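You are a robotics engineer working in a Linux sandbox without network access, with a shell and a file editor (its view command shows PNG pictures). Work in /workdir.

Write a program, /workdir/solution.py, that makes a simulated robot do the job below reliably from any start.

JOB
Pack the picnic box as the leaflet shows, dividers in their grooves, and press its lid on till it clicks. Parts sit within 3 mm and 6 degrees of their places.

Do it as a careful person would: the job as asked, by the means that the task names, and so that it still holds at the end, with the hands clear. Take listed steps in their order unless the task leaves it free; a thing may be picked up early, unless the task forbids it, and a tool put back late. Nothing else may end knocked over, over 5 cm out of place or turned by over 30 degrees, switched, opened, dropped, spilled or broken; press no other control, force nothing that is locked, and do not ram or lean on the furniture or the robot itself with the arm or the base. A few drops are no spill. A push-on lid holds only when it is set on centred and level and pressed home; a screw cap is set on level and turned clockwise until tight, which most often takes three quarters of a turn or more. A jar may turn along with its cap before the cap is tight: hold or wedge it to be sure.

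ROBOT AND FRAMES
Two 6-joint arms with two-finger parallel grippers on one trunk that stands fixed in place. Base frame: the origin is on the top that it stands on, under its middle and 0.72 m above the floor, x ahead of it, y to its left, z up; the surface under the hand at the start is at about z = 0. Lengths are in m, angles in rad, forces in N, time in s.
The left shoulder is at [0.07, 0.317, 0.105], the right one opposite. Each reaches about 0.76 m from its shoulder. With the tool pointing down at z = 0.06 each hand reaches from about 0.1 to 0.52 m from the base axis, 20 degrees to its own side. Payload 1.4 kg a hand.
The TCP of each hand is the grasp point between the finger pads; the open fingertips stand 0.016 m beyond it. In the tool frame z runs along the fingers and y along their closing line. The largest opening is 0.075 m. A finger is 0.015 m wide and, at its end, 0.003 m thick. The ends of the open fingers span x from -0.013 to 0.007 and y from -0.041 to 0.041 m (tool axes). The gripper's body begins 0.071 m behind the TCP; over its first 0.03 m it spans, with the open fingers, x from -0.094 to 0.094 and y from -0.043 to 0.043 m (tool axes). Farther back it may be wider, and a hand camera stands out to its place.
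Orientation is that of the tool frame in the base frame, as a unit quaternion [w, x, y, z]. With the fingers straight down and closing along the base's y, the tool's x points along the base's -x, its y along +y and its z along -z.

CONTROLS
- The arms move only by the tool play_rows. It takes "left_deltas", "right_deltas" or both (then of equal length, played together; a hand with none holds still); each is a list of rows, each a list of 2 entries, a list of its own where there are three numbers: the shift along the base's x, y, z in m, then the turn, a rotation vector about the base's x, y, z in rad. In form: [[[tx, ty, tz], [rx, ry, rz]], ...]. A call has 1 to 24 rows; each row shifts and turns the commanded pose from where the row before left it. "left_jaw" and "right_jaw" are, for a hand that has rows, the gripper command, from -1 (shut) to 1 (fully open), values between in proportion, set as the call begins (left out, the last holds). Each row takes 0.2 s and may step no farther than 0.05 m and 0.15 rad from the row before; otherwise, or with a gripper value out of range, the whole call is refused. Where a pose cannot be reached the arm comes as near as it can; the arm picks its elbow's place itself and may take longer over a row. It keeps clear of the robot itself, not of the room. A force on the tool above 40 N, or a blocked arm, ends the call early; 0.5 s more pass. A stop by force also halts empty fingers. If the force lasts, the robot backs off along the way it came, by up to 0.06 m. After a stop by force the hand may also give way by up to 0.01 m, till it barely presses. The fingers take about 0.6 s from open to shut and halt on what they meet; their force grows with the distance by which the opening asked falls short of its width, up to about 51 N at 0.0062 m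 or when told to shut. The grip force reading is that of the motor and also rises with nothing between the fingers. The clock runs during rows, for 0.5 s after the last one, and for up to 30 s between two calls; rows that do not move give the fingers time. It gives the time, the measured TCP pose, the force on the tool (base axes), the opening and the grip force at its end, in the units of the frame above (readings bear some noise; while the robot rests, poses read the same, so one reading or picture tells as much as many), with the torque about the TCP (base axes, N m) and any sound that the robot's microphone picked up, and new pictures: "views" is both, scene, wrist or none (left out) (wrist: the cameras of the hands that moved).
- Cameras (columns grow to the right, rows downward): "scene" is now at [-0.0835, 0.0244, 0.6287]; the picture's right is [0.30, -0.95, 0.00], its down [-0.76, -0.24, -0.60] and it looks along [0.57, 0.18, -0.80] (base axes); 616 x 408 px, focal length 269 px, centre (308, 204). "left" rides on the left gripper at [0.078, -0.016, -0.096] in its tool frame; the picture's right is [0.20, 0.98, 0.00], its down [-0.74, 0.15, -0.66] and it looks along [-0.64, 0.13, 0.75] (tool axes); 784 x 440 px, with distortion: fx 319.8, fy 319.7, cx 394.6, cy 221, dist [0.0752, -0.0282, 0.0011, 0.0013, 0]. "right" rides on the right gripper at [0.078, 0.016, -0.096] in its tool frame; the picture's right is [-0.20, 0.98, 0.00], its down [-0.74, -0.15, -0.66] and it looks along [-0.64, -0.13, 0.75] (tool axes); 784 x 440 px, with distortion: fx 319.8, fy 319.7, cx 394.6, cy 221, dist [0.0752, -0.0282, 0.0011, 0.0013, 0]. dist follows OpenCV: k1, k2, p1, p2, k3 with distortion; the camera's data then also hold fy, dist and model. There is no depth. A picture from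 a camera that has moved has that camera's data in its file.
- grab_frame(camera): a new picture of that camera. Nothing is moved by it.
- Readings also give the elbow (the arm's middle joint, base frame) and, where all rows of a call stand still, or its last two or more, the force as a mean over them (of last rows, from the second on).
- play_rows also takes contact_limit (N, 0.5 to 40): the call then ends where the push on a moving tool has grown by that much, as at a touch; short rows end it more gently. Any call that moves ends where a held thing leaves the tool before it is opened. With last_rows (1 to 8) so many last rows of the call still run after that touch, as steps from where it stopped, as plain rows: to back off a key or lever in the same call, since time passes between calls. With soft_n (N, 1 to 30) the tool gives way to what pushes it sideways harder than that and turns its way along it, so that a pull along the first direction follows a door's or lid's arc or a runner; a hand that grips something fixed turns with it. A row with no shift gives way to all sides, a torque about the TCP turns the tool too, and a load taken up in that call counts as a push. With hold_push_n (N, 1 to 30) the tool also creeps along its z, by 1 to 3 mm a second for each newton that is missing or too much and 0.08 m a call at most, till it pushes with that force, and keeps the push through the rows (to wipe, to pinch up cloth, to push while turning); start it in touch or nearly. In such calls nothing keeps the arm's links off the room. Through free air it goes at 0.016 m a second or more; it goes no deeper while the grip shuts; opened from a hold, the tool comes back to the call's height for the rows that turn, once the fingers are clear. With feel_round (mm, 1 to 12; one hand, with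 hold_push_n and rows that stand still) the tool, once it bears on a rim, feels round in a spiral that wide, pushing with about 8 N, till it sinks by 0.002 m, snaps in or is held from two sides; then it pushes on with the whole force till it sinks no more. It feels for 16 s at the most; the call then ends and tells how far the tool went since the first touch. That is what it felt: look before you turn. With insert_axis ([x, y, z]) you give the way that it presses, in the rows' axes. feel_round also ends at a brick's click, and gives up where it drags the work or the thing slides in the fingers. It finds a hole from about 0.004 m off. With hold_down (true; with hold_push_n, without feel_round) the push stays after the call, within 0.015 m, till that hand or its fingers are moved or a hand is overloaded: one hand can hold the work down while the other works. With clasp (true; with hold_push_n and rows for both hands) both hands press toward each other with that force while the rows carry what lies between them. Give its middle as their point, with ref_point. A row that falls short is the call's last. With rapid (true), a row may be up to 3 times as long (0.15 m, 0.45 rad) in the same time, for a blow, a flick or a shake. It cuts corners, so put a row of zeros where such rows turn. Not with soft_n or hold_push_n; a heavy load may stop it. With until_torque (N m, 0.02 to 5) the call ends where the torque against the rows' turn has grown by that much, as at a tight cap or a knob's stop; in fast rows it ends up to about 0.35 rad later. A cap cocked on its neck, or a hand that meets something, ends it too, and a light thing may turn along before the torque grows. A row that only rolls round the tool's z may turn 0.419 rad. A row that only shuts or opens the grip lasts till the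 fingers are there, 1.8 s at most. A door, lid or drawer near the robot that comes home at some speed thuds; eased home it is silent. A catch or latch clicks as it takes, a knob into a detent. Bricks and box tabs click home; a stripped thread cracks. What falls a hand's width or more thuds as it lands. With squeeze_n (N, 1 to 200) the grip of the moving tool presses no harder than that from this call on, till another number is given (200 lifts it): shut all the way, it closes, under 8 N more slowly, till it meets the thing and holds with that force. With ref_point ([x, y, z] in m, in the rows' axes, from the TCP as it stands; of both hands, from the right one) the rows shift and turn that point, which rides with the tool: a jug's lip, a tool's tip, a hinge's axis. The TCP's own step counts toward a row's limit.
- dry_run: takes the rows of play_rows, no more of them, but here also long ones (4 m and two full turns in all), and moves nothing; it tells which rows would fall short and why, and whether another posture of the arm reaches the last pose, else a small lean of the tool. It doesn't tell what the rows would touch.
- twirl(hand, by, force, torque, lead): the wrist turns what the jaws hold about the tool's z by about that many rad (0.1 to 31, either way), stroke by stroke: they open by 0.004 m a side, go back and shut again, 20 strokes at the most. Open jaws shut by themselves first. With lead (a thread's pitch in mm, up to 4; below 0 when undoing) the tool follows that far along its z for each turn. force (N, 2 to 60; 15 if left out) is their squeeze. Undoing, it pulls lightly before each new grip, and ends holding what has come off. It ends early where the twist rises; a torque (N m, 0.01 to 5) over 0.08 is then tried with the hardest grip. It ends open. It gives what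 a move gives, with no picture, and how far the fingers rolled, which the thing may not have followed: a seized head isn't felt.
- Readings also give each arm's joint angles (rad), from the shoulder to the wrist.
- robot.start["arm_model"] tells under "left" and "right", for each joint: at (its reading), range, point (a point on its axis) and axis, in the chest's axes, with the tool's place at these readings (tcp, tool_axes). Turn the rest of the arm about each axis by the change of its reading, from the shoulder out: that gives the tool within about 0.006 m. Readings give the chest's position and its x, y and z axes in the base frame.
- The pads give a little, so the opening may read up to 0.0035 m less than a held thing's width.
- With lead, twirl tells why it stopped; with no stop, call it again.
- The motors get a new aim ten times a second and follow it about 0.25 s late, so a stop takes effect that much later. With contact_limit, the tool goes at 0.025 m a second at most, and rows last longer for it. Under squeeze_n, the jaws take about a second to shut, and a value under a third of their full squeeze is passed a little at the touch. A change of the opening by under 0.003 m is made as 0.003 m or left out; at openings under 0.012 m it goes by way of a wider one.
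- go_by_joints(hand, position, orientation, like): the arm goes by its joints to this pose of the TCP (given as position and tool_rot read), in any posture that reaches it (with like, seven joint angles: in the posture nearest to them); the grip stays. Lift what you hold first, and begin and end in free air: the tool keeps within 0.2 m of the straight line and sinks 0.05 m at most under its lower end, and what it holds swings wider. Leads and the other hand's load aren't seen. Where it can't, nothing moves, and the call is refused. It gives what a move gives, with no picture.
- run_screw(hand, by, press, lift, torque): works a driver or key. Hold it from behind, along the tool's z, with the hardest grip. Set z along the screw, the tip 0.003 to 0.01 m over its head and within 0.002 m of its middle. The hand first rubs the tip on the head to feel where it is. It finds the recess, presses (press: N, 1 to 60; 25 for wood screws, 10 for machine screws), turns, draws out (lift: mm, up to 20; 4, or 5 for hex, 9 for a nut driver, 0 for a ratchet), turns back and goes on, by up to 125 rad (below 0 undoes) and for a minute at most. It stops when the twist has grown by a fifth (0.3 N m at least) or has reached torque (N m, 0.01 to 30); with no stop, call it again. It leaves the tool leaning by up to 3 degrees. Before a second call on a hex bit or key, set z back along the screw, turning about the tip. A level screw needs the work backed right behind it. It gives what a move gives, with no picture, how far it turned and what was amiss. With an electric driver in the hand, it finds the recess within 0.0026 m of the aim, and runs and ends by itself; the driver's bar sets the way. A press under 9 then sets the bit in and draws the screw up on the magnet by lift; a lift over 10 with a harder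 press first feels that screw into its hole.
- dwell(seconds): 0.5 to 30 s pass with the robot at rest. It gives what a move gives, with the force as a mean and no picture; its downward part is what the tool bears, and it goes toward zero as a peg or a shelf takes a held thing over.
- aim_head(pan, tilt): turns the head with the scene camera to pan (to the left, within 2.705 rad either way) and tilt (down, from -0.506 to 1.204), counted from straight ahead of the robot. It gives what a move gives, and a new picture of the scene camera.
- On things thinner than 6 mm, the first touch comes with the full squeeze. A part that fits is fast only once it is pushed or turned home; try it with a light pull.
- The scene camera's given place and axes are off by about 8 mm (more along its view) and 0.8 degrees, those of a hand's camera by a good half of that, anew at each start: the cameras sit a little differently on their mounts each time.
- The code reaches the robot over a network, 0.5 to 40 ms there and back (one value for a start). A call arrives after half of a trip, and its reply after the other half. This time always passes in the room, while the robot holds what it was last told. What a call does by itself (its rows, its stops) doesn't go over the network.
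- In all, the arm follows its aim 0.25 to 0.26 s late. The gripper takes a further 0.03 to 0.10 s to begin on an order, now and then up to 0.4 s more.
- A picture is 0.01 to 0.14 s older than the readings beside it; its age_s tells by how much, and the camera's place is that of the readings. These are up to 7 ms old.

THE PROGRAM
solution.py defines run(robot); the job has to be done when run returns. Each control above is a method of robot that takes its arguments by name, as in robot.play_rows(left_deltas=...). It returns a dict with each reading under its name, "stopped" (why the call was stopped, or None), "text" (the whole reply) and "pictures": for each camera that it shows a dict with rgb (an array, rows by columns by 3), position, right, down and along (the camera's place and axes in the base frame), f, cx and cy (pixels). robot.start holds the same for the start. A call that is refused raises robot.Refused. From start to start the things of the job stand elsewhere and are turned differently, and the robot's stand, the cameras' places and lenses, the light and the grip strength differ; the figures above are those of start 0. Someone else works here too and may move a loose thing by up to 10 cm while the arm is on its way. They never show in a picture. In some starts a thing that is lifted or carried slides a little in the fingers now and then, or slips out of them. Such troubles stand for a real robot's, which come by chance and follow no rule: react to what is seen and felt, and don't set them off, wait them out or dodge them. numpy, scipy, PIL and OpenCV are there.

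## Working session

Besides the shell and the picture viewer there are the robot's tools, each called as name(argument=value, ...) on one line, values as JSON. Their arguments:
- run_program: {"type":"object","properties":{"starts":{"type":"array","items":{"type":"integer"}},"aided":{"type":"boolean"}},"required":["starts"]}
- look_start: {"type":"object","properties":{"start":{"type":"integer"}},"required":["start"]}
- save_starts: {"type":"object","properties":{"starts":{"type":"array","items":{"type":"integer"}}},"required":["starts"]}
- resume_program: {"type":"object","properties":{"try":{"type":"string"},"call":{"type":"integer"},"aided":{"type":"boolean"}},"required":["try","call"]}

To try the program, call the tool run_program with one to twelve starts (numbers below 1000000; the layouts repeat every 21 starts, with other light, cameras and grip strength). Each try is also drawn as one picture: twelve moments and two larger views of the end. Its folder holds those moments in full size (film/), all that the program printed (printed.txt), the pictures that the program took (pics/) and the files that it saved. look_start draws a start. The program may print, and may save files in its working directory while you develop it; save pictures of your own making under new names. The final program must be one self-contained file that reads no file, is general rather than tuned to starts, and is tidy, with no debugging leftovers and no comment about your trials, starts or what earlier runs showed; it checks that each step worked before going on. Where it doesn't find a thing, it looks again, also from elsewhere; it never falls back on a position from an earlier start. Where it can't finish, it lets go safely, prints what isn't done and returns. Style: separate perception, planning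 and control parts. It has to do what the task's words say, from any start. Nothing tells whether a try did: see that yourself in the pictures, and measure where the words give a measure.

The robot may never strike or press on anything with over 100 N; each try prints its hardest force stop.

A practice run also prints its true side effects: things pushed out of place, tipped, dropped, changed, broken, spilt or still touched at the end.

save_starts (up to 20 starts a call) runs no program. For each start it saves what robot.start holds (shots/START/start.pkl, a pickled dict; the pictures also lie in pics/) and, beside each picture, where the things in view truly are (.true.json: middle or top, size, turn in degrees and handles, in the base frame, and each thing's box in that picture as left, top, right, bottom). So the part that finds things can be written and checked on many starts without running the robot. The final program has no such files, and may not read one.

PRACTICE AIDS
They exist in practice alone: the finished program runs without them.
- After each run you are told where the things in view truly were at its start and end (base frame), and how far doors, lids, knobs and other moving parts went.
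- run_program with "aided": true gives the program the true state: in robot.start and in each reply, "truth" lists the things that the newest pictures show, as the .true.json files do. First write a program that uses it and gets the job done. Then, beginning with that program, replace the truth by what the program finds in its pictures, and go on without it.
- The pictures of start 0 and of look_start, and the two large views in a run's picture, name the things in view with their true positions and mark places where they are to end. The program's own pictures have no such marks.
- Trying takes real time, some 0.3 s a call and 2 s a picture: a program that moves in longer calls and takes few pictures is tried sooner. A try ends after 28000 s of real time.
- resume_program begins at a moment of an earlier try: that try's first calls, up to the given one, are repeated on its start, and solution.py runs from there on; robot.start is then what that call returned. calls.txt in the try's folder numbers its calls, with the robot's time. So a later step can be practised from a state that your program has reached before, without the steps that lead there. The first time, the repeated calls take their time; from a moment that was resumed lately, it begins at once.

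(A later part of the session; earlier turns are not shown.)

```bash
cd /workdir && cat src/a_geom.py src/b_parts.py
```

```text
"""Pack the picnic box as its leaflet shows and press the lid on.

The file has five parts: geometry, the catalogue of parts, perception, planning and control.
Poses are 4 x 4 matrices, twists are (shift, turn), and lengths are in metres.
"""
import contextlib
import copy
import itertools
from collections import Counter
from dataclasses import dataclass

import cv2
import numpy as np
from scipy.spatial import ConvexHull
from scipy.spatial.transform import Rotation

MM = 1e-3
DEG = np.pi / 180
PRINT = False  #DEV
log = checkpoint = lambda *a: None  #DEV


# ======================================================================================
# Geometry
# ======================================================================================

def norm(v):
    return np.sqrt((v * v).sum(-1))


def frame(rotation=np.eye(3), position=(0, 0, 0)):
    pose = np.eye(4)
    pose[:3, :3], pose[:3, 3] = rotation, position
    return pose


def shift(x=0.0, y=0.0, z=0.0):
    return frame(position=(x, y, z))


def turn(axis, angle):
    """Turn about the axis 0, 1 or 2; an array of angles gives an array of poses."""
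    i, j = (axis + 1) % 3, (axis + 2) % 3
    pose = np.tile(np.eye(4), np.shape(angle) + (1, 1))
    pose[..., i, i] = pose[..., j, j] = np.cos(angle)
    pose[..., j, i], pose[..., i, j] = np.sin(angle), -np.sin(angle)
    return pose


def inverse(pose):
    return np.linalg.inv(pose)


def carry(pose, points):
    return points @ np.swapaxes(pose[..., :3, :3], -1, -2) + pose[..., None, :3, 3]


def rotvec(rotation):
    return Rotation.from_matrix(rotation).as_rotvec()


def twisted(twist):
    return frame(cv2.Rodrigues(np.array(twist[3:], float))[0], twist[:3])


def twist_of(pose):
    return np.r_[pose[:3, 3], rotvec(pose[:3, :3])]


def step_between(start, end):
    """Shift and turn, in the outer axes, that lead from one pose to the other."""
    return np.r_[end[:3, 3] - start[:3, 3], rotvec(end[:3, :3] @ start[:3, :3].T)]


def stepped(pose, step):
    return frame(twisted(step)[:3, :3] @ pose[:3, :3], pose[:3, 3] + step[:3])


def adjoint(pose):
    rotation = pose[:3, :3]
    out = np.zeros((6, 6))
    out[:3, :3] = out[3:, 3:] = rotation
    out[:3, 3:] = np.cross(pose[:3, 3], rotation.T).T
    return out


def spread(shifts, turns):
    """Standard deviations of a twist, given in millimetres and degrees."""
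    return np.r_[np.ones(3) * shifts * MM, np.ones(3) * turns * DEG]


# ======================================================================================
# Catalogue: the robot's build, the parts, and the plan on the leaflet
# ======================================================================================

# Hue in degrees, saturation (below 0 for cool hues) and value, as (none, full, full, none) bounds.
PAINTS = {
    "mat": (None, (-0.6, -0.45, 0.2, 0.33), (0.15, 0.25, 0.85, 1.0)),
    "paper": (None, (-0.3, -0.2, 0.25, 0.38), (0.4, 0.55, 2, 3)),
    "rice": (None, (-0.3, -0.2, 0.36, 0.5), (0.3, 0.45, 2, 3)),
    "grey": (None, (-0.6, -0.4, 0.5, 1.0), (-1, 0, 0.33, 0.48)),
    "dark": (None, None, (-1, 0, 0.2, 0.32)),
    "yellow": ((31, 37, 58, 66), (0.5, 0.68, 2, 3), (0.12, 0.22, 2, 3)),
    "rim": ((25, 33, 60, 75), (0.12, 0.5, 2, 3), (0.2, 0.32, 2, 3)),
    "orange": ((12, 18, 29, 34), (0.62, 0.76, 2, 3), (0.15, 0.28, 2, 3)),
    "red": ((-20, -10, 12, 19), (0.5, 0.64, 2, 3), (0.1, 0.2, 2, 3)),
    "pink": ((-30, -15, 14, 23), (0.15, 0.25, 0.56, 0.68), (0.14, 0.28, 2, 3)),
    "lime": ((55, 63, 90, 105), (0.25, 0.38, 0.8, 0.95), (0.1, 0.2, 2, 3)),
    "green": ((58, 68, 125, 140), (0.35, 0.52, 2, 3), (0.06, 0.12, 0.65, 0.85)),
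    "teal": ((140, 150, 180, 190), (-3, -2, -0.45, -0.3), (0.08, 0.15, 0.7, 0.9)),
    "blue": ((180, 195, 235, 250), (-3, -2, -0.28, -0.15), (0.05, 0.1, 0.55, 0.7)),
}
SHADES = {"rice": 1, "dark": -1, "grey": -1, "blue": -1}    # paints that are lighter or darker than what lies round them
MAT_COLOUR = np.array([150.0, 160.0, 160.0])


class Solid:
    """A convex piece, stacked from rounded rectangles (z, half x, half y, corner[, x, y]) in mm.

    With a wall it is hollow and open at the top. Its faces across y mirror their background, and so
    show no outline, when they are seen at a sine below its gloss.
    """

    def __init__(self, paint, layers, wall=0.0, at=(0, 0), capped=False, gloss=0.0):
        self.paint, self.wall, self.capped, self.gloss = paint, wall * MM, capped, gloss
        self.layers = np.array([(*row, *at)[:6] for row in layers], float) * MM
        angle = np.concatenate([np.linspace(k, k + 1, 9) for k in range(4)]) * np.pi / 2
        side = np.repeat([(1, 1), (-1, 1), (-1, -1), (1, -1)], 9, axis=0)
        ring = np.c_[np.cos(angle), np.sin(angle)]
        points = np.vstack([np.c_[side * (hx - r, hy - r) + ring * r + (x, y), np.full(36, z)]
                            for z, hx, hy, r, x, y in self.layers])
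        hull = ConvexHull(points)
        self.points = points[hull.vertices]
        self.planes = np.unique(hull.equations.round(6), axis=0)
        self.low, self.high = points.min(0), points.max(0)
        self.centre, self.radius = (self.low + self.high) / 2, norm(self.high - self.low) / 2
        face, corner = np.nonzero(hull.neighbors > np.arange(len(hull.neighbors))[:, None])
        edges = points[hull.simplices[face[:, None], (corner[:, None] + (1, 2)) % 3]]
        sides = hull.equations[np.c_[face, hull.neighbors[face, corner]], :3]
        twist = (np.cross(sides[:, 0], sides[:, 1]) * (edges[:, 1] - edges[:, 0])).sum(1)
        sides[twist < 0] = sides[twist < 0, ::-1]
        self.edges, self.sides = edges[abs(twist) > 1e-8], sides[abs(twist) > 1e-8]
        z, hx, hy, r = layers[-1][:4]
        inset = wall - max(self.high[0] / MM - hx, 0)
        self.mouth = Solid(paint, [(z - k, hx - inset, hy - inset, r - inset) for k in (0.5, 0.4)]) if wall else None

    def warped(self, warp):
        """A copy for the eye, deformed by an affine map."""
        other, back = copy.copy(self), inverse(warp)
        other.points, other.edges = carry(warp, self.points), carry(warp, self.edges)
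        other.sides, other.planes = self.sides @ back[:3, :3], self.planes @ back
        other.mouth = self.mouth and self.mouth.warped(warp)
        return other

    def distance(self, points):
        """Signed distance of points from the surface."""
        z = points[..., 2]
        hx, hy, r, x, y = (np.interp(z, self.layers[:, 0], c) for c in self.layers.T[1:])
        side = _corner_distance(abs(points[..., 0] - x) - hx + r, abs(points[..., 1] - y) - hy + r) - r
        if self.wall:
            side = abs(side + self.wall / 2) - self.wall / 2
        return _corner_distance(side, np.maximum(z - self.high[2], self.low[2] - z))

    def blocks(self, eye, points, margin):
        """Which sight lines from the eye to the points pass through this piece."""
        room = margin - self.planes[:, :3] @ eye - self.planes[:, 3]
        rate = (points - eye) @ self.planes[:, :3].T
        with np.errstate(divide="ignore", invalid="ignore"):
            reach = room / rate
        enter = np.where(rate < 0, reach, 0).max(1)
        hit = enter < np.where(rate > 0, reach, 1).min(1).clip(max=1)
        if self.wall:
            entry = eye + (points - eye) * enter[:, None]
            hit &= self.distance(entry) < 2 * margin + 0.5 * MM
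        return hit


def _corner_distance(a, b):
    return np.hypot(a.clip(0), b.clip(0)) + np.maximum(a, b).clip(max=0)


def block(paint, hx, hy, low, high, corner=0.0, edge=0.0, **more):
    """A box or cylinder whose top and bottom edges are rounded by edge."""
    arc = [(edge * (1 - np.cos(a)), edge * (1 - np.sin(a))) for a in np.linspace(0, np.pi / 2, 4 if edge else 1)]
    rows = [(low + up, cut) for up, cut in arc] + [(high - up, cut) for up, cut in arc[::-1]]
    return Solid(paint, [(z, hx - cut, hy - cut, max(corner - cut, 0)) for z, cut in rows], **more)


def lathe(paint, profile, **more):
    return Solid(paint, [(z, r, r, r) for z, r in profile], **more)


@dataclass(eq=False)
class Kind:
    """A sort of thing. Its origin is the middle of its foot; a flat one is held across its y axis."""
    name: str
    solids: list
    is_round: bool = False
    topples: tuple = ()     # angles about its y axis at which it can also rest
    bites: tuple = ()       # heights in mm at which the pads may take it, the best first
    squeeze: float = 0.0    # grip force in N; soft food has none set, and is held by a slight dent

    def __post_init__(self):
        self.points = np.vstack([s.points for s in self.solids])
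        self.half = self.points.max(0)[:2]
        self.height = self.points[:, 2].max()
        self.middle = np.array([0, 0, self.height / 2])
        self.radius = norm(self.points - self.middle).max()
        self.small = self.radius < 35 * MM
        self.mark = max(self.solids, key=lambda s: (s.paint in PAINTS, s.high[2]))    # the piece it is spotted by


def divider(name, paint, half):
    layers = [(0, half, 1.4, 0), (21.2, half, 1.4, 0), (34, half - 11.9, 1.4, 0)]
    return Kind(name, [Solid(paint, layers, gloss=0.4)], bites=(22, 26), squeeze=40)


def cup(name, paint):
    flutes, floor = lathe("clear", [(0, 17), (23, 22.4)], wall=1.5), lathe("floor", [(0.5, 16), (1.5, 16)])
    return Kind(name, [lathe(paint, [(0, 18), (22.7, 23.3)], wall=1.1), flutes, floor], True, bites=(14, 18), squeeze=4)


def cake(name, paint):
    profile = [(0, 12.5), (1, 13.4), (5, 14.3), (12, 14.9), (20, 14.6), (25, 14), (28, 12.6), (30, 10.2), (31, 4)]
    return Kind(name, [lathe(paint, profile)], True, (90,), (17, 22, 24, 25.5))


def lid_rim():
    """Four bars, each the hull of the skirt that goes over the box and the flange that rests on it."""
    section = [(0, 0, 1.5), (6, 0, 5.6), (8.2, 0, 5.6), (9, 1.2, 5.6)]
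    bars = []
    for side in (-1, 1):
        bars.append(Solid("rim", [(z, 96.7, (b - a) / 2, 0, 0, side * (72.7 - (a + b) / 2)) for z, a, b in section]))
        bars.append(Solid("rim", [(z, (b - a) / 2, 70.9, 0, side * (98.9 - (a + b) / 2), 0) for z, a, b in section]))
    return bars


# Pieces painted "plain" or "floor" hide what lies behind them but are not fitted; "clear" ones are only obstacles.
MAT = Kind("mat", [block("mat", 400, 150, 0, 6)])
LEAFLET = Kind("leaflet", [block("paper", 209, 1, 0, 297)])
RACK = Kind("rack", [block("plain", 102, 42, 0, 12)])
CLOTH = Kind("cloth", [block("clear", 65, 65, 0, 45, 65, 20)], True)
RIBS = [(89.6, 19, 2.4, 4.5), (-89.6, 19, 2.4, 4.5), (16, 12.2, 4.5, 2.8), (16, -63.5, 4.5, 2.5)]
BOX = Kind("box", [block("yellow", 95, 69, 0, 26, 5, 1, wall=3), block("floor", 91, 65, 1, 4)]
           + [block("clear", hx, hy, 3, 25, at=(x, y)) for x, y, hx, hy in RIBS])
LID = Kind("lid", [block("yellow", 25, 8, 30.8, 49, 3.2, 3.2), *lid_rim(), block("clear", 96, 70, 9, 31)],
           bites=(40, 43), squeeze=45)
LONG_DIVIDER, SHORT_DIVIDER = divider("long divider", "green", 91.5), divider("short divider", "orange", 41)
ROLL = Kind("roll", [block("dark", 17.9, 17.9, 0, 30, 17.9, 0.4, capped=True), lathe("rice", [(29.9, 16.9), (30, 16.9)])],
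            True, (90,), (17, 21, 23, 25))
BLUE_CUP, RED_CUP = cup("blue cup", "blue"), cup("red cup", "red")
PINK_CAKE, GREEN_CAKE = cake("pink cake", "pink"), cake("green cake", "lime")
OMELETTE = Kind("omelette", [block("yellow", 9.55, 21.1, 0, 29, 5, 4.8)], False, (90,), (16, 20, 23))
BOTTLE = Kind("bottle", [lathe("dark", [(0, 9.2), (1.1, 10.3), (26, 10.3), (28, 8)]),
                         lathe("red", [(28, 6.9), (38, 6.9), (39, 6)])], True, (90,), (18, 22), 10)
TRUNK = [block("clear", 55, 55, 0, 50, 55), block("clear", 28, 28, 0, 600, 28)]
FOOT = [block("clear", 64, 64, 0, 150, 64), block("clear", 45, 105, 0, 15)]
FLOOR, CUP_FLOOR = 4 * MM, 4 * MM
DIVIDERS, CAKES = (LONG_DIVIDER, SHORT_DIVIDER), (PINK_CAKE, GREEN_CAKE)
RACK_FLOOR = 9 * MM

# The leaflet, in its order: (part, place along and across the box in mm, turn in degrees).
PLAN = [(LONG_DIVIDER, 0, 19, 0), (SHORT_DIVIDER, 16, -24.5, 90),
        (ROLL, -63, 43.5, 0), (ROLL, -21, 43.5, 0), (ROLL, 21, 43.5, 0), (ROLL, 63, 43.5, 0),
        (BLUE_CUP, -64, -25, 0), (RED_CUP, -13, -25, 0), (PINK_CAKE, -64, -25, 0), (GREEN_CAKE, -13, -25, 0),
        (OMELETTE, 32.3, -25, 0), (OMELETTE, 54.2, -25, 0), (BOTTLE, 79.5, -25, 0)]

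# A finger's section along the tool's z, in mm: (z, back x, front x, inner y, outer y).
FINGER = np.array([(-62, -92, 7, 3.2, 24), (-47, -64, 7, 3.3, 23), (-32.4, -48, 5.7, 2.1, 16.9),
                   (-11.5, -29, 5.7, 0.7, 8), (2, -16.5, 5.7, -0.1, 5.5), (15.8, -3.2, 5.7, -0.1, 2.8)])
PALM = block("plain", 50, 46, -95, -62, at=(-45, 0))
LIMBS = {1: block("plain", 50, 50, -50, 310, 50), 2: block("plain", 50, 50, -50, 290, 50),
         3: block("plain", 60, 60, -110, 50, 60), 5: block("plain", 90, 50, -110, 0, 20, at=(-70, 0))}    # by link
OPEN = 75 * MM
BITE = np.array([-1.3, 0, 10.5]) * MM   # the spot on the pads that is brought to a part


def finger_solids(width):
    solids = []
    for side in (-1, 1):
        rows = [(z, (front - back) / 2, (outer - inner) / 2, 0, (front + back) / 2,
                 side * (outer + inner + width / MM) / 2) for z, back, front, inner, outer in FINGER]
        solids += [Solid("grey" if low[0] > -40 else "plain", (low, high)) for low, high in zip(rows, rows[1:])]
    return solids + [PALM]


HANDS = ("left", "right")
DOWN = frame(np.diag([-1.0, 1.0, -1.0]))


class Linkage:
    """The kinematics of one arm; all methods also take stacks of poses or joint angles."""

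    AXES = (2, 1, 1, 1, 0, 2)
    LOW = np.array([-2.5, -1.535, 0.45, -1.535, -1.535, -2.059])
    HIGH = np.array([2.5, 2.059, 3.054, 1.535, 1.535, 2.059])
    SHOULDER, UPPER, FORE, BEND, WRIST = (0.02, 0, 0.105), 0.264, 0.2522, 0.24, 0.074
    SPAN = 0.511
    TOOL = DOWN @ shift(0.0446, 0, 0.166)

    def __init__(self, model):
        self.base = np.r_[model["point"][0][:2], 0.0]

    def links(self, joints):
        angles = np.moveaxis(joints - (0, 0, self.BEND, np.pi - self.BEND, 0, 0), -1, 0)
        offsets = (self.base, self.SHOULDER, (0, 0, self.UPPER), (0, 0, self.FORE), (0, 0, -self.WRIST), (0, 0, 0))
        moves = [shift(*offset) @ turn(axis, angle) for offset, axis, angle in zip(offsets, self.AXES, angles)]
        return list(itertools.accumulate(moves, np.matmul))

    def tool(self, joints):
        return self.links(joints)[-1] @ self.TOOL

    def _planar(self, pose):
        """The arm's swing, the wrist's pose and pitch in the arm's plane, and the forearm's end from the shoulder."""
        wrist = pose @ inverse(self.TOOL)
        x, y, z = np.moveaxis(wrist[..., :3, 3] - self.base, -1, 0)
        swing = np.arctan2(y, x)
        rest = turn(2, -swing) @ wrist
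        pitch = np.arctan2(rest[..., 0, 2], rest[..., 2, 2])
        out = np.hypot(x, y) + self.WRIST * np.sin(pitch) - self.SHOULDER[0]
        return swing, rest, pitch, out, z + self.WRIST * np.cos(pitch) - self.SHOULDER[2]

    def overreach(self, pose):
        """The level shift that brings a pose near enough for the elbow to stay bent."""
        swing, _, _, out, up = self._planar(pose)
        excess = (out - np.sqrt((self.SPAN ** 2 - up ** 2).clip(0))).clip(0)
        return -excess[..., None] * np.stack([np.cos(swing), np.sin(swing), 0 * swing], -1)

    def joints(self, pose):
        swing, rest, pitch, out, up = self._planar(pose)
        cosine = (out ** 2 + up ** 2 - self.UPPER ** 2 - self.FORE ** 2) / (2 * self.UPPER * self.FORE)
        bend = np.arccos(np.clip(cosine, -1, 1))
        lean = np.arctan2(out, up) - np.arctan2(self.FORE * np.sin(bend), self.UPPER + self.FORE * np.cos(bend))
        elbow = bend + self.BEND
        return np.stack([swing, lean, elbow, np.pi + pitch - lean - elbow, -np.arcsin(rest[..., 1, 2].clip(-1, 1)),
                         np.arctan2(rest[..., 1, 0], rest[..., 1, 1])], -1)

    def slack(self, pose):
        """The least distance of a joint from its limit at this pose; below 0 when out of reach."""
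        joints = self.joints(pose)
        return np.minimum(joints - self.LOW, self.HIGH - joints).min(-1)
```

```bash
cd /workdir && cat src/c_image.py
```

```text
# ======================================================================================
# Perception: pictures and outlines
# ======================================================================================

class Picture:
    """A white-balanced picture with its lens."""

    def __init__(self, data, gain):
        self.raw = data["rgb"]
        self.rgb = self.raw.astype("f4") * gain.astype("f4")
        self.focal = np.array([data["f"], data.get("fy", data["f"])])
        self.centre = np.array([data["cx"], data["cy"]])
        self.dist = np.array(data.get("dist", np.zeros(5)), float)
        self.size = np.array(self.raw.shape[1::-1])
        smooth = cv2.GaussianBlur(self.rgb, (3, 3), 0.6) / 255
        hue, saturation, value = cv2.split(cv2.cvtColor(smooth, cv2.COLOR_RGB2HSV))
        hue[hue > 300] -= 360
        saturation[hue > 140] *= -1
        self.hsv = hue, saturation, value
        self.field = 1.15 * (self.rays(np.array([(0, 0), self.size]))[:, :2] ** 2).sum(1).max()
        self._paints = {}

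    def paint(self, name):
        """How well each pixel matches the paint, from 0 to 1."""
        if name not in self._paints:
            match = np.ones(self.raw.shape[:2], "f4")
            for channel, bounds in zip(self.hsv, PAINTS[name]):
                if bounds:
                    a, b, c, d = bounds
                    match *= np.minimum((channel - a) / (b - a), (d - channel) / (d - c)).clip(0, 1)
            self._paints[name] = match
        return self._paints[name]

    def pixels(self, points):
        """Pixels of points given in the camera's frame."""
        xy = points[..., :2] / points[..., 2:].clip(1e-4)
        x, y = xy[..., 0], xy[..., 1]
        k1, k2, p1, p2, k3 = self.dist
        r2 = np.minimum(x * x + y * y, self.field)
        tangential = np.stack([2 * p1 * x * y + p2 * (r2 + 2 * x * x), p1 * (r2 + 2 * y * y) + 2 * p2 * x * y], -1)
        radial = 1 + r2 * (k1 + r2 * (k2 + r2 * k3))
        return (xy * radial[..., None] + tangential * (r2 < self.field)[..., None]) * self.focal + self.centre

    def rays(self, pixels):
        flat = ((pixels - self.centre) / self.focal).reshape(-1, 1, 2).astype(float)
        xy = cv2.undistortPoints(flat, np.eye(3), self.dist).reshape(-1, 2)
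        return np.c_[xy, np.ones(len(xy))]

    def shows(self, pixels, border=4):
        return ((pixels > border) & (pixels < self.size - 1 - border)).all(-1)


def probe(image, pixels):
    pixels = pixels.astype("f4")
    return cv2.remap(image, pixels[..., 0], pixels[..., 1], cv2.INTER_LINEAR, borderMode=cv2.BORDER_REPLICATE)


def silhouette(picture, solid, pose, spacing, near=0.02):
    """Points on a piece's outline (camera frame) and their outward normals in the picture."""
    sight = solid.edges.mean(1) + pose[:3, 3] @ pose[:3, :3]
    gloss = solid.gloss * (norm(pose[:3, 3]) < 0.35)
    seen = (solid.sides @ sight[:, :, None])[..., 0] < -gloss * norm(sight)[:, None] * abs(solid.sides[..., 1])
    ends = carry(pose, solid.edges[seen[:, 0] != seen[:, 1]])
    flipped = seen[seen[:, 0] != seen[:, 1], 1]
    ends[flipped] = ends[flipped, ::-1]
    ends = ends[ends[..., 2].max(1) > near]
    if not len(ends):
        return np.zeros((0, 3)), np.zeros((0, 2))
    way = ends[:, ::-1] - ends
    ends = ends + way * ((near - ends[..., 2:]).clip(0) / way[..., 2:].clip(1e-9))
    flat = ends[..., :2] / ends[..., 2:]
    length = norm(flat[:, 1] - flat[:, 0]) * picture.focal[0]
    spacing = np.clip(length.sum() / 40, 1, spacing)
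    order = np.argsort(np.arctan2(*(flat.mean(1) - flat.mean((0, 1))).T))
    marks = np.r_[0, np.cumsum(np.maximum(length[order] / spacing, 4 * (gloss > 0)))]
    along = np.arange(0.5, marks[-1])
    i = np.searchsorted(marks, along, "right") - 1
    a, b = ends[order[i], 0], ends[order[i], 1]
    t = ((along - marks[i]) / (marks[i + 1] - marks[i]))[:, None]
    t = t / b[:, 2:] / ((1 - t) / a[:, 2:] + t / b[:, 2:])
    points = a + (b - a) * t
    pixels = picture.pixels(points)
    tangent = picture.pixels(points + (b - a) * 1e-3) - pixels
    normals = tangent[:, ::-1] * (-1, 1) / norm(tangent)[:, None].clip(1e-12)
    keep = picture.shows(pixels)
    return points[keep], normals[keep]


def contour(picture, solid, pose, spacing):
    """A piece's outline with its normals and shades; a wall seen from outside shows the lit inner edge of its rim."""
    def facing(points):
        local = carry(inverse(pose), points)
        excess = abs(local[:, :2]) - (solid.high[:2] - solid.high[:2].min())
        out = np.sign(local[:, :2]) * (excess / solid.high[:2].min()).clip(0) ** (1 if solid.layers[0, 3] > 0.01 else 9)
        return -((out / norm(out)[:, None]) @ pose[:3, :2].T * points).sum(1) / norm(points), local[:, 2]

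    points, normals = silhouette(picture, solid, pose, spacing)
    if not solid.wall or norm(pose[:3, 3]) > 0.35:
        return points, normals, np.full(len(points), SHADES.get(solid.paint, 0))
    sine, height = facing(points)
    keep = (height > 3 * MM) | (sine > 0.45)
    rim, inward = silhouette(picture, solid.mouth, pose, spacing)
    sharp = facing(rim)[0] > 0
    return (np.vstack([points[keep], rim[sharp]]), np.vstack([normals[keep], -inward[sharp]]),
            np.repeat([SHADES.get(solid.paint, 0), 1], [keep.sum(), sharp.sum()]))


def hidden(points, others, margin):
    """Which points (camera frame) lie behind one of the (solid, pose) pairs."""
    covered = np.zeros(len(points), bool)
    if not others or not len(points):
        return covered
    poses = np.array([pose for _, pose in others])
    centres = carry(poses, np.array([solid.centre for solid, _ in others])[:, None])
    share = ((centres * points).sum(-1) / (points * points).sum(1)).clip(0, 1)
    near = norm(points * share[..., None] - centres) < np.array([[solid.radius + margin] for solid, _ in others])
    for i in np.flatnonzero(near.any(1)):
        back = inverse(poses[i])
        covered[near[i]] |= others[i][0].blocks(back[:3, 3], carry(back, points[near[i]]), margin)
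    return covered


class Outline:
    """The visible outline of a thing in a picture, as points fixed to the thing."""

    def __init__(self, picture, solids, pose, others, spacing=4.0):
        self.picture = picture
        found = []
        for solid in (s for s in solids if s.paint in PAINTS):
            points, normals, shades = contour(picture, solid, pose, spacing)
            beside = points + np.c_[normals, np.zeros(len(points))] * points[:, 2:] * 2 / picture.focal[0]
            mates = [(s, pose) for s in solids if s is not solid and s.paint != "clear"]
            alike = [(s, p) for s, p in mates if s.paint in (solid.paint, "plain")]
            alike += [(s, p) for s, p in others if solid.paint == "dark" and s.paint in ("grey", "plain")]
            keep = ~hidden(points, mates, -0.3 * MM) & ~hidden(beside * 3, alike, 0.0)
            keep &= ~hidden(points * (1 - 4 * MM / norm(points))[:, None], others, 0.8 * MM)
            if solid.capped:
                keep &= carry(inverse(pose), points)[:, 2] < solid.high[2] - 1.5 * MM
            found.append((points[keep], normals[keep], shades[keep, None], np.full(keep.sum(), solid.paint)))
        points, self.normals, self.shades, self.paints = (np.concatenate(c) for c in zip(*found))
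        self.points = carry(inverse(pose), points)
        self.pixels = picture.pixels(points)

    def __len__(self):
        return len(self.points)

    def paint_at(self, pixels):
        """The match of each point's own paint at pixels shaped (points, any, 2)."""
        match = np.zeros(pixels.shape[:2], "f4")
        for name in set(self.paints):
            rows = self.paints == name
            match[rows] = probe(self.picture.paint(name), pixels[rows])
        return match

    def contrast(self, offsets, gap):
        """How well the outline parts its paint from the rest when moved by each offset."""
        pixels, across = self.pixels[:, None] + offsets, self.normals[:, None] * gap
        return (self.paint_at(pixels - across) - self.paint_at(pixels + across)).mean(0)

    def slopes(self, pose):
        """How far each point moves outward, in pixels, per twist of the thing."""
        moves = np.concatenate([np.broadcast_to(np.eye(3)[:, None], (3, len(self), 3)),
                                np.cross(np.eye(3)[:, None], self.points)])
        moved = self.picture.pixels(carry(pose, self.points + 1e-5 * moves))
        return ((moved - self.picture.pixels(carry(pose, self.points))) * self.normals).sum(-1).T / 1e-5

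    def edges(self, reach):
        """The likeliest edge within reach pixels of each point: its pixel and its strength."""
        limit = np.ceil(reach.max()) + 2
        steps = np.arange(-limit, limit + 0.1, 0.5)
        lines = self.pixels[:, None] + self.normals[:, None] * steps[:, None]
        sideways = self.normals[:, None, ::-1] * (1, -1)
        colour = sum(probe(self.picture.rgb, lines + sideways * k) for k in (-1, 0, 1)) / 3
        match = self.paint_at(lines)
        change = colour[:, 2:] - colour[:, :-2]
        jump = norm(change)
        middle, steps = jump[:, 3:-3], steps[4:-4]
        peak = (middle >= jump[:, 2:-4]) & (middle > jump[:, 4:-2]) & self.picture.shows(lines[:, 4:-4], 2)
        light = np.log(colour.sum(-1) + 30)
        shade = (self.shades * (light[:, 2:-6] - light[:, 6:-2]) - 0.03).clip(0, 0.35)
        paint = np.maximum(match[:, :-8], match[:, 2:-6]) * (1 - np.where(self.shades, 1, 0.75) * match[:, 8:])
        unpainted = 0.18 * (reach[:, None] < 5)
        strength = peak * np.maximum(np.maximum(paint, shade), unpainted) * (middle / 14).clip(0, 1)
        best = (strength * (1 - 0.7 * (steps / reach[:, None]) ** 2).clip(0)).argmax(1)
        rows, window = np.arange(len(self)), np.arange(-3, 4)
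        near = change[rows[:, None], best[:, None] + 3 + window]
        weight = (near * near[:, 3:4]).sum(-1)
        weight = (weight - 0.4 * weight[:, 3:4]).clip(0) + 1e-9
        offset = steps[best] + 0.5 * (weight * window).sum(1) / weight.sum(1)
        return self.pixels + self.normals * offset[:, None], strength[rows, best] * (abs(steps[best]) < reach)


@dataclass
class Match:
    """A thing's pose in the camera's frame, and what the edges alone say of its twist."""
    pose: np.ndarray
    information: np.ndarray
    pull: np.ndarray
    support: float      # share of the outline that lies on an edge
    contrast: float     # share of it that parts the thing's paint from the rest
    count: int


def slide_onto(picture, solids, pose, others, reach):
    """Move a pose across the picture to where its outline fits best; gives (pose, contrast)."""
    outline = Outline(picture, solids, pose, others, spacing=8.0)
    if len(outline) < 8:
        return pose, 0.0
    offset = np.zeros(2)
    for pitch in (max(reach / 8, 1.0), max(reach / 24, 0.5)):
        span = np.arange(-reach, reach + 0.01, pitch)
        offsets = np.stack(np.meshgrid(span, span), -1).reshape(-1, 2)
        scores = outline.contrast(offset + offsets, max(1.2, 0.7 * pitch))
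        best = np.argmax(scores * (1 - 0.1 * (norm(offsets) / reach) ** 2))
        offset, reach = offset + offsets[best], pitch
    middle = carry(pose, outline.points).mean(0)
    ray = picture.rays(picture.pixels(middle) + offset)[0]
    return shift(*(ray * norm(middle) / norm(ray) - middle)) @ pose, scores[best]


def fit(picture, solids, expected, covariance, others, start=None, rounds=6):
    """Fit an outline to the edges in a picture, given a Gaussian belief about its pose."""
    pose = expected if start is None else start
    prior = np.zeros((7, 7))
    prior[:6, :6], prior[6, 6] = np.linalg.inv(covariance + 1e-12 * np.eye(6)), 1 / 0.25 ** 2
    widest, swell, match = 60.0 if start is None else 10.0, 0.0, None
    for _ in range(rounds):
        outline = Outline(picture, solids, pose, others)
        if len(outline) < 8:
            return None
        slopes = outline.slopes(pose)
        reach = (3 * np.sqrt(((slopes @ covariance) * slopes).sum(1)) + 1.5).clip(2.5, widest)
        edges, strength = outline.edges(reach)
        slopes = np.c_[slopes, np.ones(len(outline))]
        for scale in np.geomspace(reach.mean() / 2, max(reach.mean() / 8, 0.35), 5):
            miss = ((edges - picture.pixels(carry(pose, outline.points))) * outline.normals).sum(1) - swell
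            weight = strength / (1 + (miss / scale) ** 2 / 2) ** 2 / (0.3 + scale) ** 2
            information, pull = slopes.T @ (slopes * weight[:, None]), slopes.T @ (weight * miss)
            away = np.r_[twist_of(inverse(expected) @ pose), swell]
            step = np.linalg.solve(information + prior, pull - prior @ away)
            pose, swell = pose @ twisted(step[:6]), swell + step[6]
        pull += information @ away
        share = information[:6, 6] / (information[6, 6] + prior[6, 6])
        match = Match(pose, information[:6, :6] - np.outer(share, information[6, :6]), pull[:6] - share * pull[6],
                      np.mean((abs(miss) < 1.0) & (strength > 0.1)), outline.contrast(np.zeros((1, 2)), 1.5)[0],
                      len(outline))
        match.dbg = outline, edges, strength, miss, swell  #DEV
        if reach.max() <= 2.5 and abs(slopes @ step).max() < 0.15:
            break
        widest = max(2.5, min(widest, reach.max()) / 2.2)
    return match
```

```bash
cd /workdir && sed -n 1,330p src/d_scene.py
```

```text
# ======================================================================================
# Perception: one joint belief about the arms, the cameras and the things
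# ======================================================================================

class Belief:
    """A Gaussian over all the small errors; each user owns a slot of it."""

    def __init__(self):
        self.mean, self.cov = np.zeros(0), np.zeros((0, 0))

    def claim(self, sigma):
        slot = slice(len(self.mean), len(self.mean) + len(sigma))
        self.mean, self.cov = np.pad(self.mean, (0, len(sigma))), np.pad(self.cov, (0, len(sigma)))
        self.reset(slot, np.diag(sigma ** 2))
        return slot

    def reset(self, slot, covariance):
        self.fade(slot, np.zeros(len(covariance)), covariance)

    def fade(self, slot, keep, covariance):
        self.mean[slot] *= keep
        self.cov[slot] *= keep[:, None]
        self.cov[:, slot] *= keep
        self.cov[slot, slot] += covariance

    def update(self, slopes, information, pull):
        """Take in evidence about slopes @ errors."""
        cross = self.cov @ slopes.T
        gain = cross @ np.linalg.inv(np.eye(len(pull)) + information @ slopes @ cross)
        self.mean += gain @ pull
        self.cov -= gain @ information @ cross.T
        self.cov = (self.cov + self.cov.T) / 2


class Node:
    """Something with an uncertain pose on its parent; without a parent it is on the table."""

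    def __init__(self, belief, parent=None, base=None, sigma=np.zeros(6)):
        self.belief, self.parent, self.base = belief, parent, base
        self.slot = belief.claim(sigma)

    @property
    def local(self):
        return self.base @ twisted(self.belief.mean[self.slot])

    @property
    def pose(self):
        return self.parent.pose @ self.local if self.parent else self.local

    def slopes(self):
        """The twist of this node, about the base frame's origin, per error."""
        slopes = self.parent.slopes() if self.parent else np.zeros((6, len(self.belief.mean)))
        slopes[:, self.slot] += adjoint(self.pose)
        return slopes


class Thing(Node):
    """A part or an obstacle. It is known once found, and sure once seen from close by."""

    def __init__(self, belief, kind):
        super().__init__(belief)
        self.kind, self.solids = kind, kind.solids
        self.sure, self.seen, self.missed = False, -1, -1
        self.packed = False     # checked in its place, and left alone since

    @property
    def known(self):
        return self.base is not None

    @property
    def lost(self):
        return not self.known or self.missed > self.seen

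    @property
    def middle(self):
        return (self.pose @ shift(*self.kind.middle))[:3, 3]

    def put(self, pose, sigma, parent=None):
        """Start afresh at a pose, with deviations about the middle in the parent's axes."""
        self.parent, self.base = parent, inverse(parent.pose) @ pose if parent else pose
        self.belief.reset(self.slot, doubt(self.kind, self.base, sigma))
        self.solids = self.kind.solids

    def squash(self, factor):
        """Note that the fingers which hold it press it thinner by a factor."""
        axis = self.local[1, :3]
        warp = frame(np.eye(3) + (factor - 1) * np.outer(axis, axis), self.kind.middle)
        self.solids = [solid.warped(warp @ shift(*-self.kind.middle)) for solid in self.kind.solids]

    def loosen(self, sigma):
        self.belief.fade(self.slot, np.ones(6), doubt(self.kind, self.base, sigma))


def doubt(kind, pose, sigma):
    change = adjoint(frame(pose[:3, :3].T, kind.middle))
    return change @ np.diag(sigma ** 2) @ change.T


class Hand:
    """Where a tool truly is: its reading, bent by joint offsets, sag, play and the arm's footing."""

    PLAY = np.full(6, 0.2 * DEG)
    MASSES = np.array([1.2, 1.0, 0.4, 1.2])     # upper arm, forearm, wrist, gripper
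    SHARES = np.array([[0, .5, .5, 0, 0, 0], [0, 0, .5, .5, 0, 0], [0, 0, 0, 1, 0, 0], [0, 0, 0, 0, 0, 1]])
    BORNE = np.arange(6)[:, None] <= np.array([1, 2, 3, 5])

    def __init__(self, belief, name, start):
        self.belief, self.name, self.parent = belief, name, None
        self.linkage = Linkage(start["arm_model"][name])
        self.footing = belief.claim(spread(7, 0.8))
        self.offsets = belief.claim(np.full(6, 1.5 * DEG))
        self.softness = belief.claim(np.array([0, 3, 4, 10, 10, 10]) * 1e-3)
        self.play = belief.claim(self.PLAY)
        self.joints = self.width = self.held = self.girth = None
        self.read(start)
        mount = inverse(self.reading) @ camera_pose(start["pictures"][name])
        self.camera = Node(belief, self, mount, spread(3.3, 0.4))

    def read(self, reply):
        w, *xyz = reply[self.name + "_tool_rot"]
        self.reading = frame(Rotation.from_quat([*xyz, w]).as_matrix(), reply[self.name + "_position"])
        self.force, self.grip = np.array(reply[self.name + "_wrist_force"]), reply[self.name + "_gripper_force"]
        joints, width = self.linkage.joints(self.reading), reply[self.name + "_grip_width"]
        if self.joints is not None:
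            moved = (abs(joints - self.joints) - 0.0005).clip(0)
            keep = np.exp(-moved / 0.08)
            self.belief.fade(self.play, keep, np.diag(self.PLAY ** 2 * (1 - keep ** 2 + 0.3 * moved.any())))
        if self.width is None or abs(width - self.width) > 0.25 * MM:
            self.width, self.solids = width, finger_solids(width)
        self.joints = joints
        self.axes, self.loads = self._mechanics(joints)
        self._cache = None, None

    def _mechanics(self, joints):
        """The joints' unit twists and the torque that gravity puts on each."""
        links = self.linkage.links(joints)
        points = np.stack([link[..., :3, 3] for link in links], -2)
        axes = np.stack([link[..., :3, axis] for link, axis in zip(links, Linkage.AXES)], -2)
        weights = self.SHARES @ points
        weights[..., 3, :] -= 0.07 * axes[..., 5, :]
        levers = weights[..., None, :, :] - points[..., None, :]
        torques = 9.8 * (levers[..., 0] * axes[..., 1:2] - levers[..., 1] * axes[..., 0:1])
        return np.concatenate([np.cross(points, axes), axes], -1), (torques * self.BORNE) @ self.MASSES

    def truth(self, reading):
        """The true tool pose at a reading, or at a stack of them."""
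        mean, joints = self.belief.mean, self.linkage.joints(reading)
        bent = joints + mean[self.offsets] + mean[self.play] + mean[self.softness] * self._mechanics(joints)[1]
        base = shift(*self.linkage.base)
        footing = base @ twisted(mean[self.footing]) @ inverse(base)
        return footing @ self.linkage.tool(bent) @ inverse(self.linkage.tool(joints)) @ reading

    def reading_for(self, pose, rounds=3):
        """The reading at which the tool is truly at a pose."""
        reading = pose
        for _ in range(rounds):
            reading = reading @ inverse(self.truth(reading)) @ pose
        return reading

    @property
    def pose(self):
        key = self.belief.mean.tobytes()
        if self._cache[0] != key:
            self._cache = key, self.truth(self.reading)
        return self._cache[1]

    def slopes(self):
        slopes = np.zeros((6, len(self.belief.mean)))
        slopes[:, self.footing] = adjoint(shift(*self.linkage.base))
        slopes[:, self.offsets] = slopes[:, self.play] = self.axes.T
        slopes[:, self.softness] = self.axes.T * self.loads
        return slopes


def camera_pose(data):
    axes = np.array([data["right"], data["down"], data["along"]], float).T
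    return frame(Rotation.from_matrix(axes).as_matrix(), data["position"])


def heading(pose):
    return np.arctan2(pose[1, 0], pose[0, 0])


def resting(kind, pose, point):
    """The pose moved so that the thing rests on the level of a point, with its middle above that point."""
    points = carry(pose, kind.points)
    middle = carry(pose, kind.middle[None])[0]
    return shift(point[0] - middle[0], point[1] - middle[1], point[2] - points[:, 2].min()) @ pose


def in_sight(kind):
    """How far the hand's camera is trusted with each way of shifting in the fingers; it sees a divider edge on."""
    return np.array([0.2, 1, 0.5, 1, 0.05, 1]) if kind in DIVIDERS else np.ones(6)


def pinched(kind, held, planned):
    """A thing's pose in the tool's frame once the pads have centred it and turned it flat against them."""
    axis = held[:3, :3] @ planned[1, :3]
    if kind.is_round:
        axis = np.array([0, 1, 0]) - held[:3, 2] * held[1, 2]
    swing = np.cross(axis / norm(axis), (0, 1, 0))
    held = shift(*BITE) @ twisted(np.r_[0, 0, 0, swing]) @ shift(*-BITE) @ held
    return shift(y=-carry(held, kind.middle[None])[0, 1]) @ held


class Scene:
    """Finds and follows everything on the table in the pictures it is given."""

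    def __init__(self, start):
        self.belief = belief = Belief()
        self.hands = {name: Hand(belief, name, start) for name in HANDS}
        self.cameras = {name: hand.camera for name, hand in self.hands.items()}
        self.cameras["scene"] = Node(belief, sigma=spread(np.array([8, 8, 14]), 0.9))
        self.gains = dict.fromkeys(self.cameras, np.array([0.95, 1.0, 1.12]))
        self.mat, self.box, self.leaflet, self.rack, self.cloth, self.lid = (
            Thing(belief, kind) for kind in (MAT, BOX, LEAFLET, RACK, CLOTH, LID))
        self.parts = [Thing(belief, kind) for kind, *_ in PLAN]
        self.things = [self.mat, self.box, *self.parts, self.lid, self.leaflet, self.rack, self.cloth]
        self.count, self.focus = 0, None
        self.hints = {}         # by kind, the points where the scene camera has seen its paint
        self.phantoms = []      # (kind, point) that a close look did not bear out

    def read(self, reply):
        for hand in self.hands.values():
            hand.read(reply)

    def take(self, hand, thing, planned, width, pose=None):
        """Note that a hand has closed on a thing of some width, about as planned (thing in the tool's frame)."""
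        held = pinched(thing.kind, inverse(hand.pose) @ (thing.pose if pose is None else pose), planned)
        turns = np.array([2, 3, 2]) if thing.kind.small else np.array([0.7, 0.7, 0.4])
        thing.put(hand.pose @ held, spread(np.array([1.2, 0.3, 0.7]), turns) * in_sight(thing.kind), hand)
        hand.held, hand.girth = thing, width

    def seat(self, hand, level):
        """Note that what a hand holds has been pushed flat against the floor of the box."""
        thing = hand.held
        there = inverse(self.box.pose) @ thing.pose
        pose = self.box.pose @ resting(thing.kind, turn(2, heading(there)), (*carry(there, thing.kind.middle[None])[0, :2], level))
        self.take(hand, thing, inverse(hand.pose) @ pose, hand.girth, pose)

    def leave(self, hand, parent, level):
        """Note that a hand has let go of what it held, on a level in the box or on the table."""
        thing, hand.held = hand.held, None
        pose, sigma = thing.pose, spread(2, 4)
        if abs(pose[2, 2]) > 0.9:
            upright = turn(2, heading(pose)) @ turn(0, np.pi * (pose[2, 2] < 0))
            pose = resting(thing.kind, upright, (*thing.middle[:2], level))
            sigma = spread(np.array([1.5, 1.5, 0.4]), np.array([1.2, 1.2, 3]) * (1 if thing.kind.small else 0.4))
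        thing.put(pose, sigma, parent)
        if parent:
            self.jostle()

    def lose(self, thing):
        """Note that a thing is no longer where it was believed to be."""
        if isinstance(thing.parent, Hand):
            thing.parent.held = None
            thing.put(resting(thing.kind, thing.pose, thing.middle * (1, 1, 0)), spread(20, 20))
        thing.sure, thing.seen, thing.missed = False, -1, self.count

    def refute(self, thing):
        """Note that what was taken for a thing from afar is something else."""
        self.phantoms.append((thing.kind, thing.middle))
        self.lose(thing)
        if thing is not self.box:
            thing.parent = thing.base = None

    def shows(self, thing):
        """Whether the last picture showed a thing where it is now believed to be."""
        return thing.seen == self.count

    def jostle(self):
        """Allow for the box, and for what is in it, having been touched."""
        self.box.loosen(spread(np.array([0.6, 0.6, 0]), np.array([0, 0, 0.3])))
        for thing in self.parts:
            if thing.parent is self.box and thing.kind.small:
                thing.loosen(spread(np.array([0.4, 0.4, 0.1]), np.array([0.3, 0.3, 1])))

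    def observe(self, name, data):
        """Update the belief with one picture."""
        self.count += 1
        for hand, thing in ((hand, hand.held) for hand in self.hands.values() if hand.held):
            thing.loosen(spread(np.array([0.2, 0.05, 0.2]), np.array([0.1, 0.5, 0.1])) * in_sight(thing.kind))
            if not thing.kind.squeeze:
                thing.squash(np.clip((hand.width + 0.4 * MM) / hand.girth, 0.6, 1))
        self.picture, self.camera = Picture(data, self.gains[name]), self.cameras[name]
        self.close = name != "scene"
        self.fits = []  #DEV
        if not self.close:
            self.camera.base = camera_pose(data)
            if not self.mat.known:
                self._find_mat()
        if not self.mat.known or (self.close and not self.leaflet.known):
            return
        if self._balance(name):
            self.picture = Picture(data, self.gains[name])
        self._calibrate()
        for thing in (self.mat, self.box, *self.parts, self.lid):
            if thing.known and (thing.sure or (not thing.lost and (not self.close or thing in (self.mat, self.box)))):
                self._follow(thing)
        if not self.close and not self.leaflet.known:
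            self._find_surroundings()
        sought = [t for t in (self.box, self.lid, *self.parts)
                  if (t.lost or (self.close and not t.sure)) and not isinstance(t.parent, Hand)]
        for kind in dict.fromkeys(t.kind for t in sought):
            self._search([t for t in sought if t.kind is kind])
        if not self.rack.sure:
            self._find_rack()

    # ---- what a picture should show ---------------------------------------------------

    def _others(self, *but):
        """Everything else that can hide a thing, as (solid, pose in the camera's frame)."""
        view = inverse(self.camera.pose)
        nodes = [t for t in self.things if t.known and t is not self.mat] + list(self.hands.values())
        nodes = [node for node in nodes if node not in but]
        poses = [view @ node.pose for node in nodes]
        return [(solid, pose) for node, pose in zip(nodes, poses) for solid in node.solids if solid.paint != "clear"]

    def _relation(self, node):
        """A node's pose in the camera's frame, its twist per error, and that twist's covariance."""
        slopes = adjoint(inverse(node.pose)) @ (node.slopes() - self.camera.slopes())
        return inverse(self.camera.pose) @ node.pose, slopes, slopes @ self.belief.cov @ slopes.T

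    def _on_level(self, pixels, height):
        """Where the sight lines through pixels meet a level plane."""
        eye = self.camera.pose
        rays = self.picture.rays(np.asarray(pixels, float)) @ eye[:3, :3].T
        return eye[:3, 3] + rays * ((height - eye[2, 3]) / rays[:, 2:].clip(max=-1e-3))

    def _blobs(self, mask, height, least):
```

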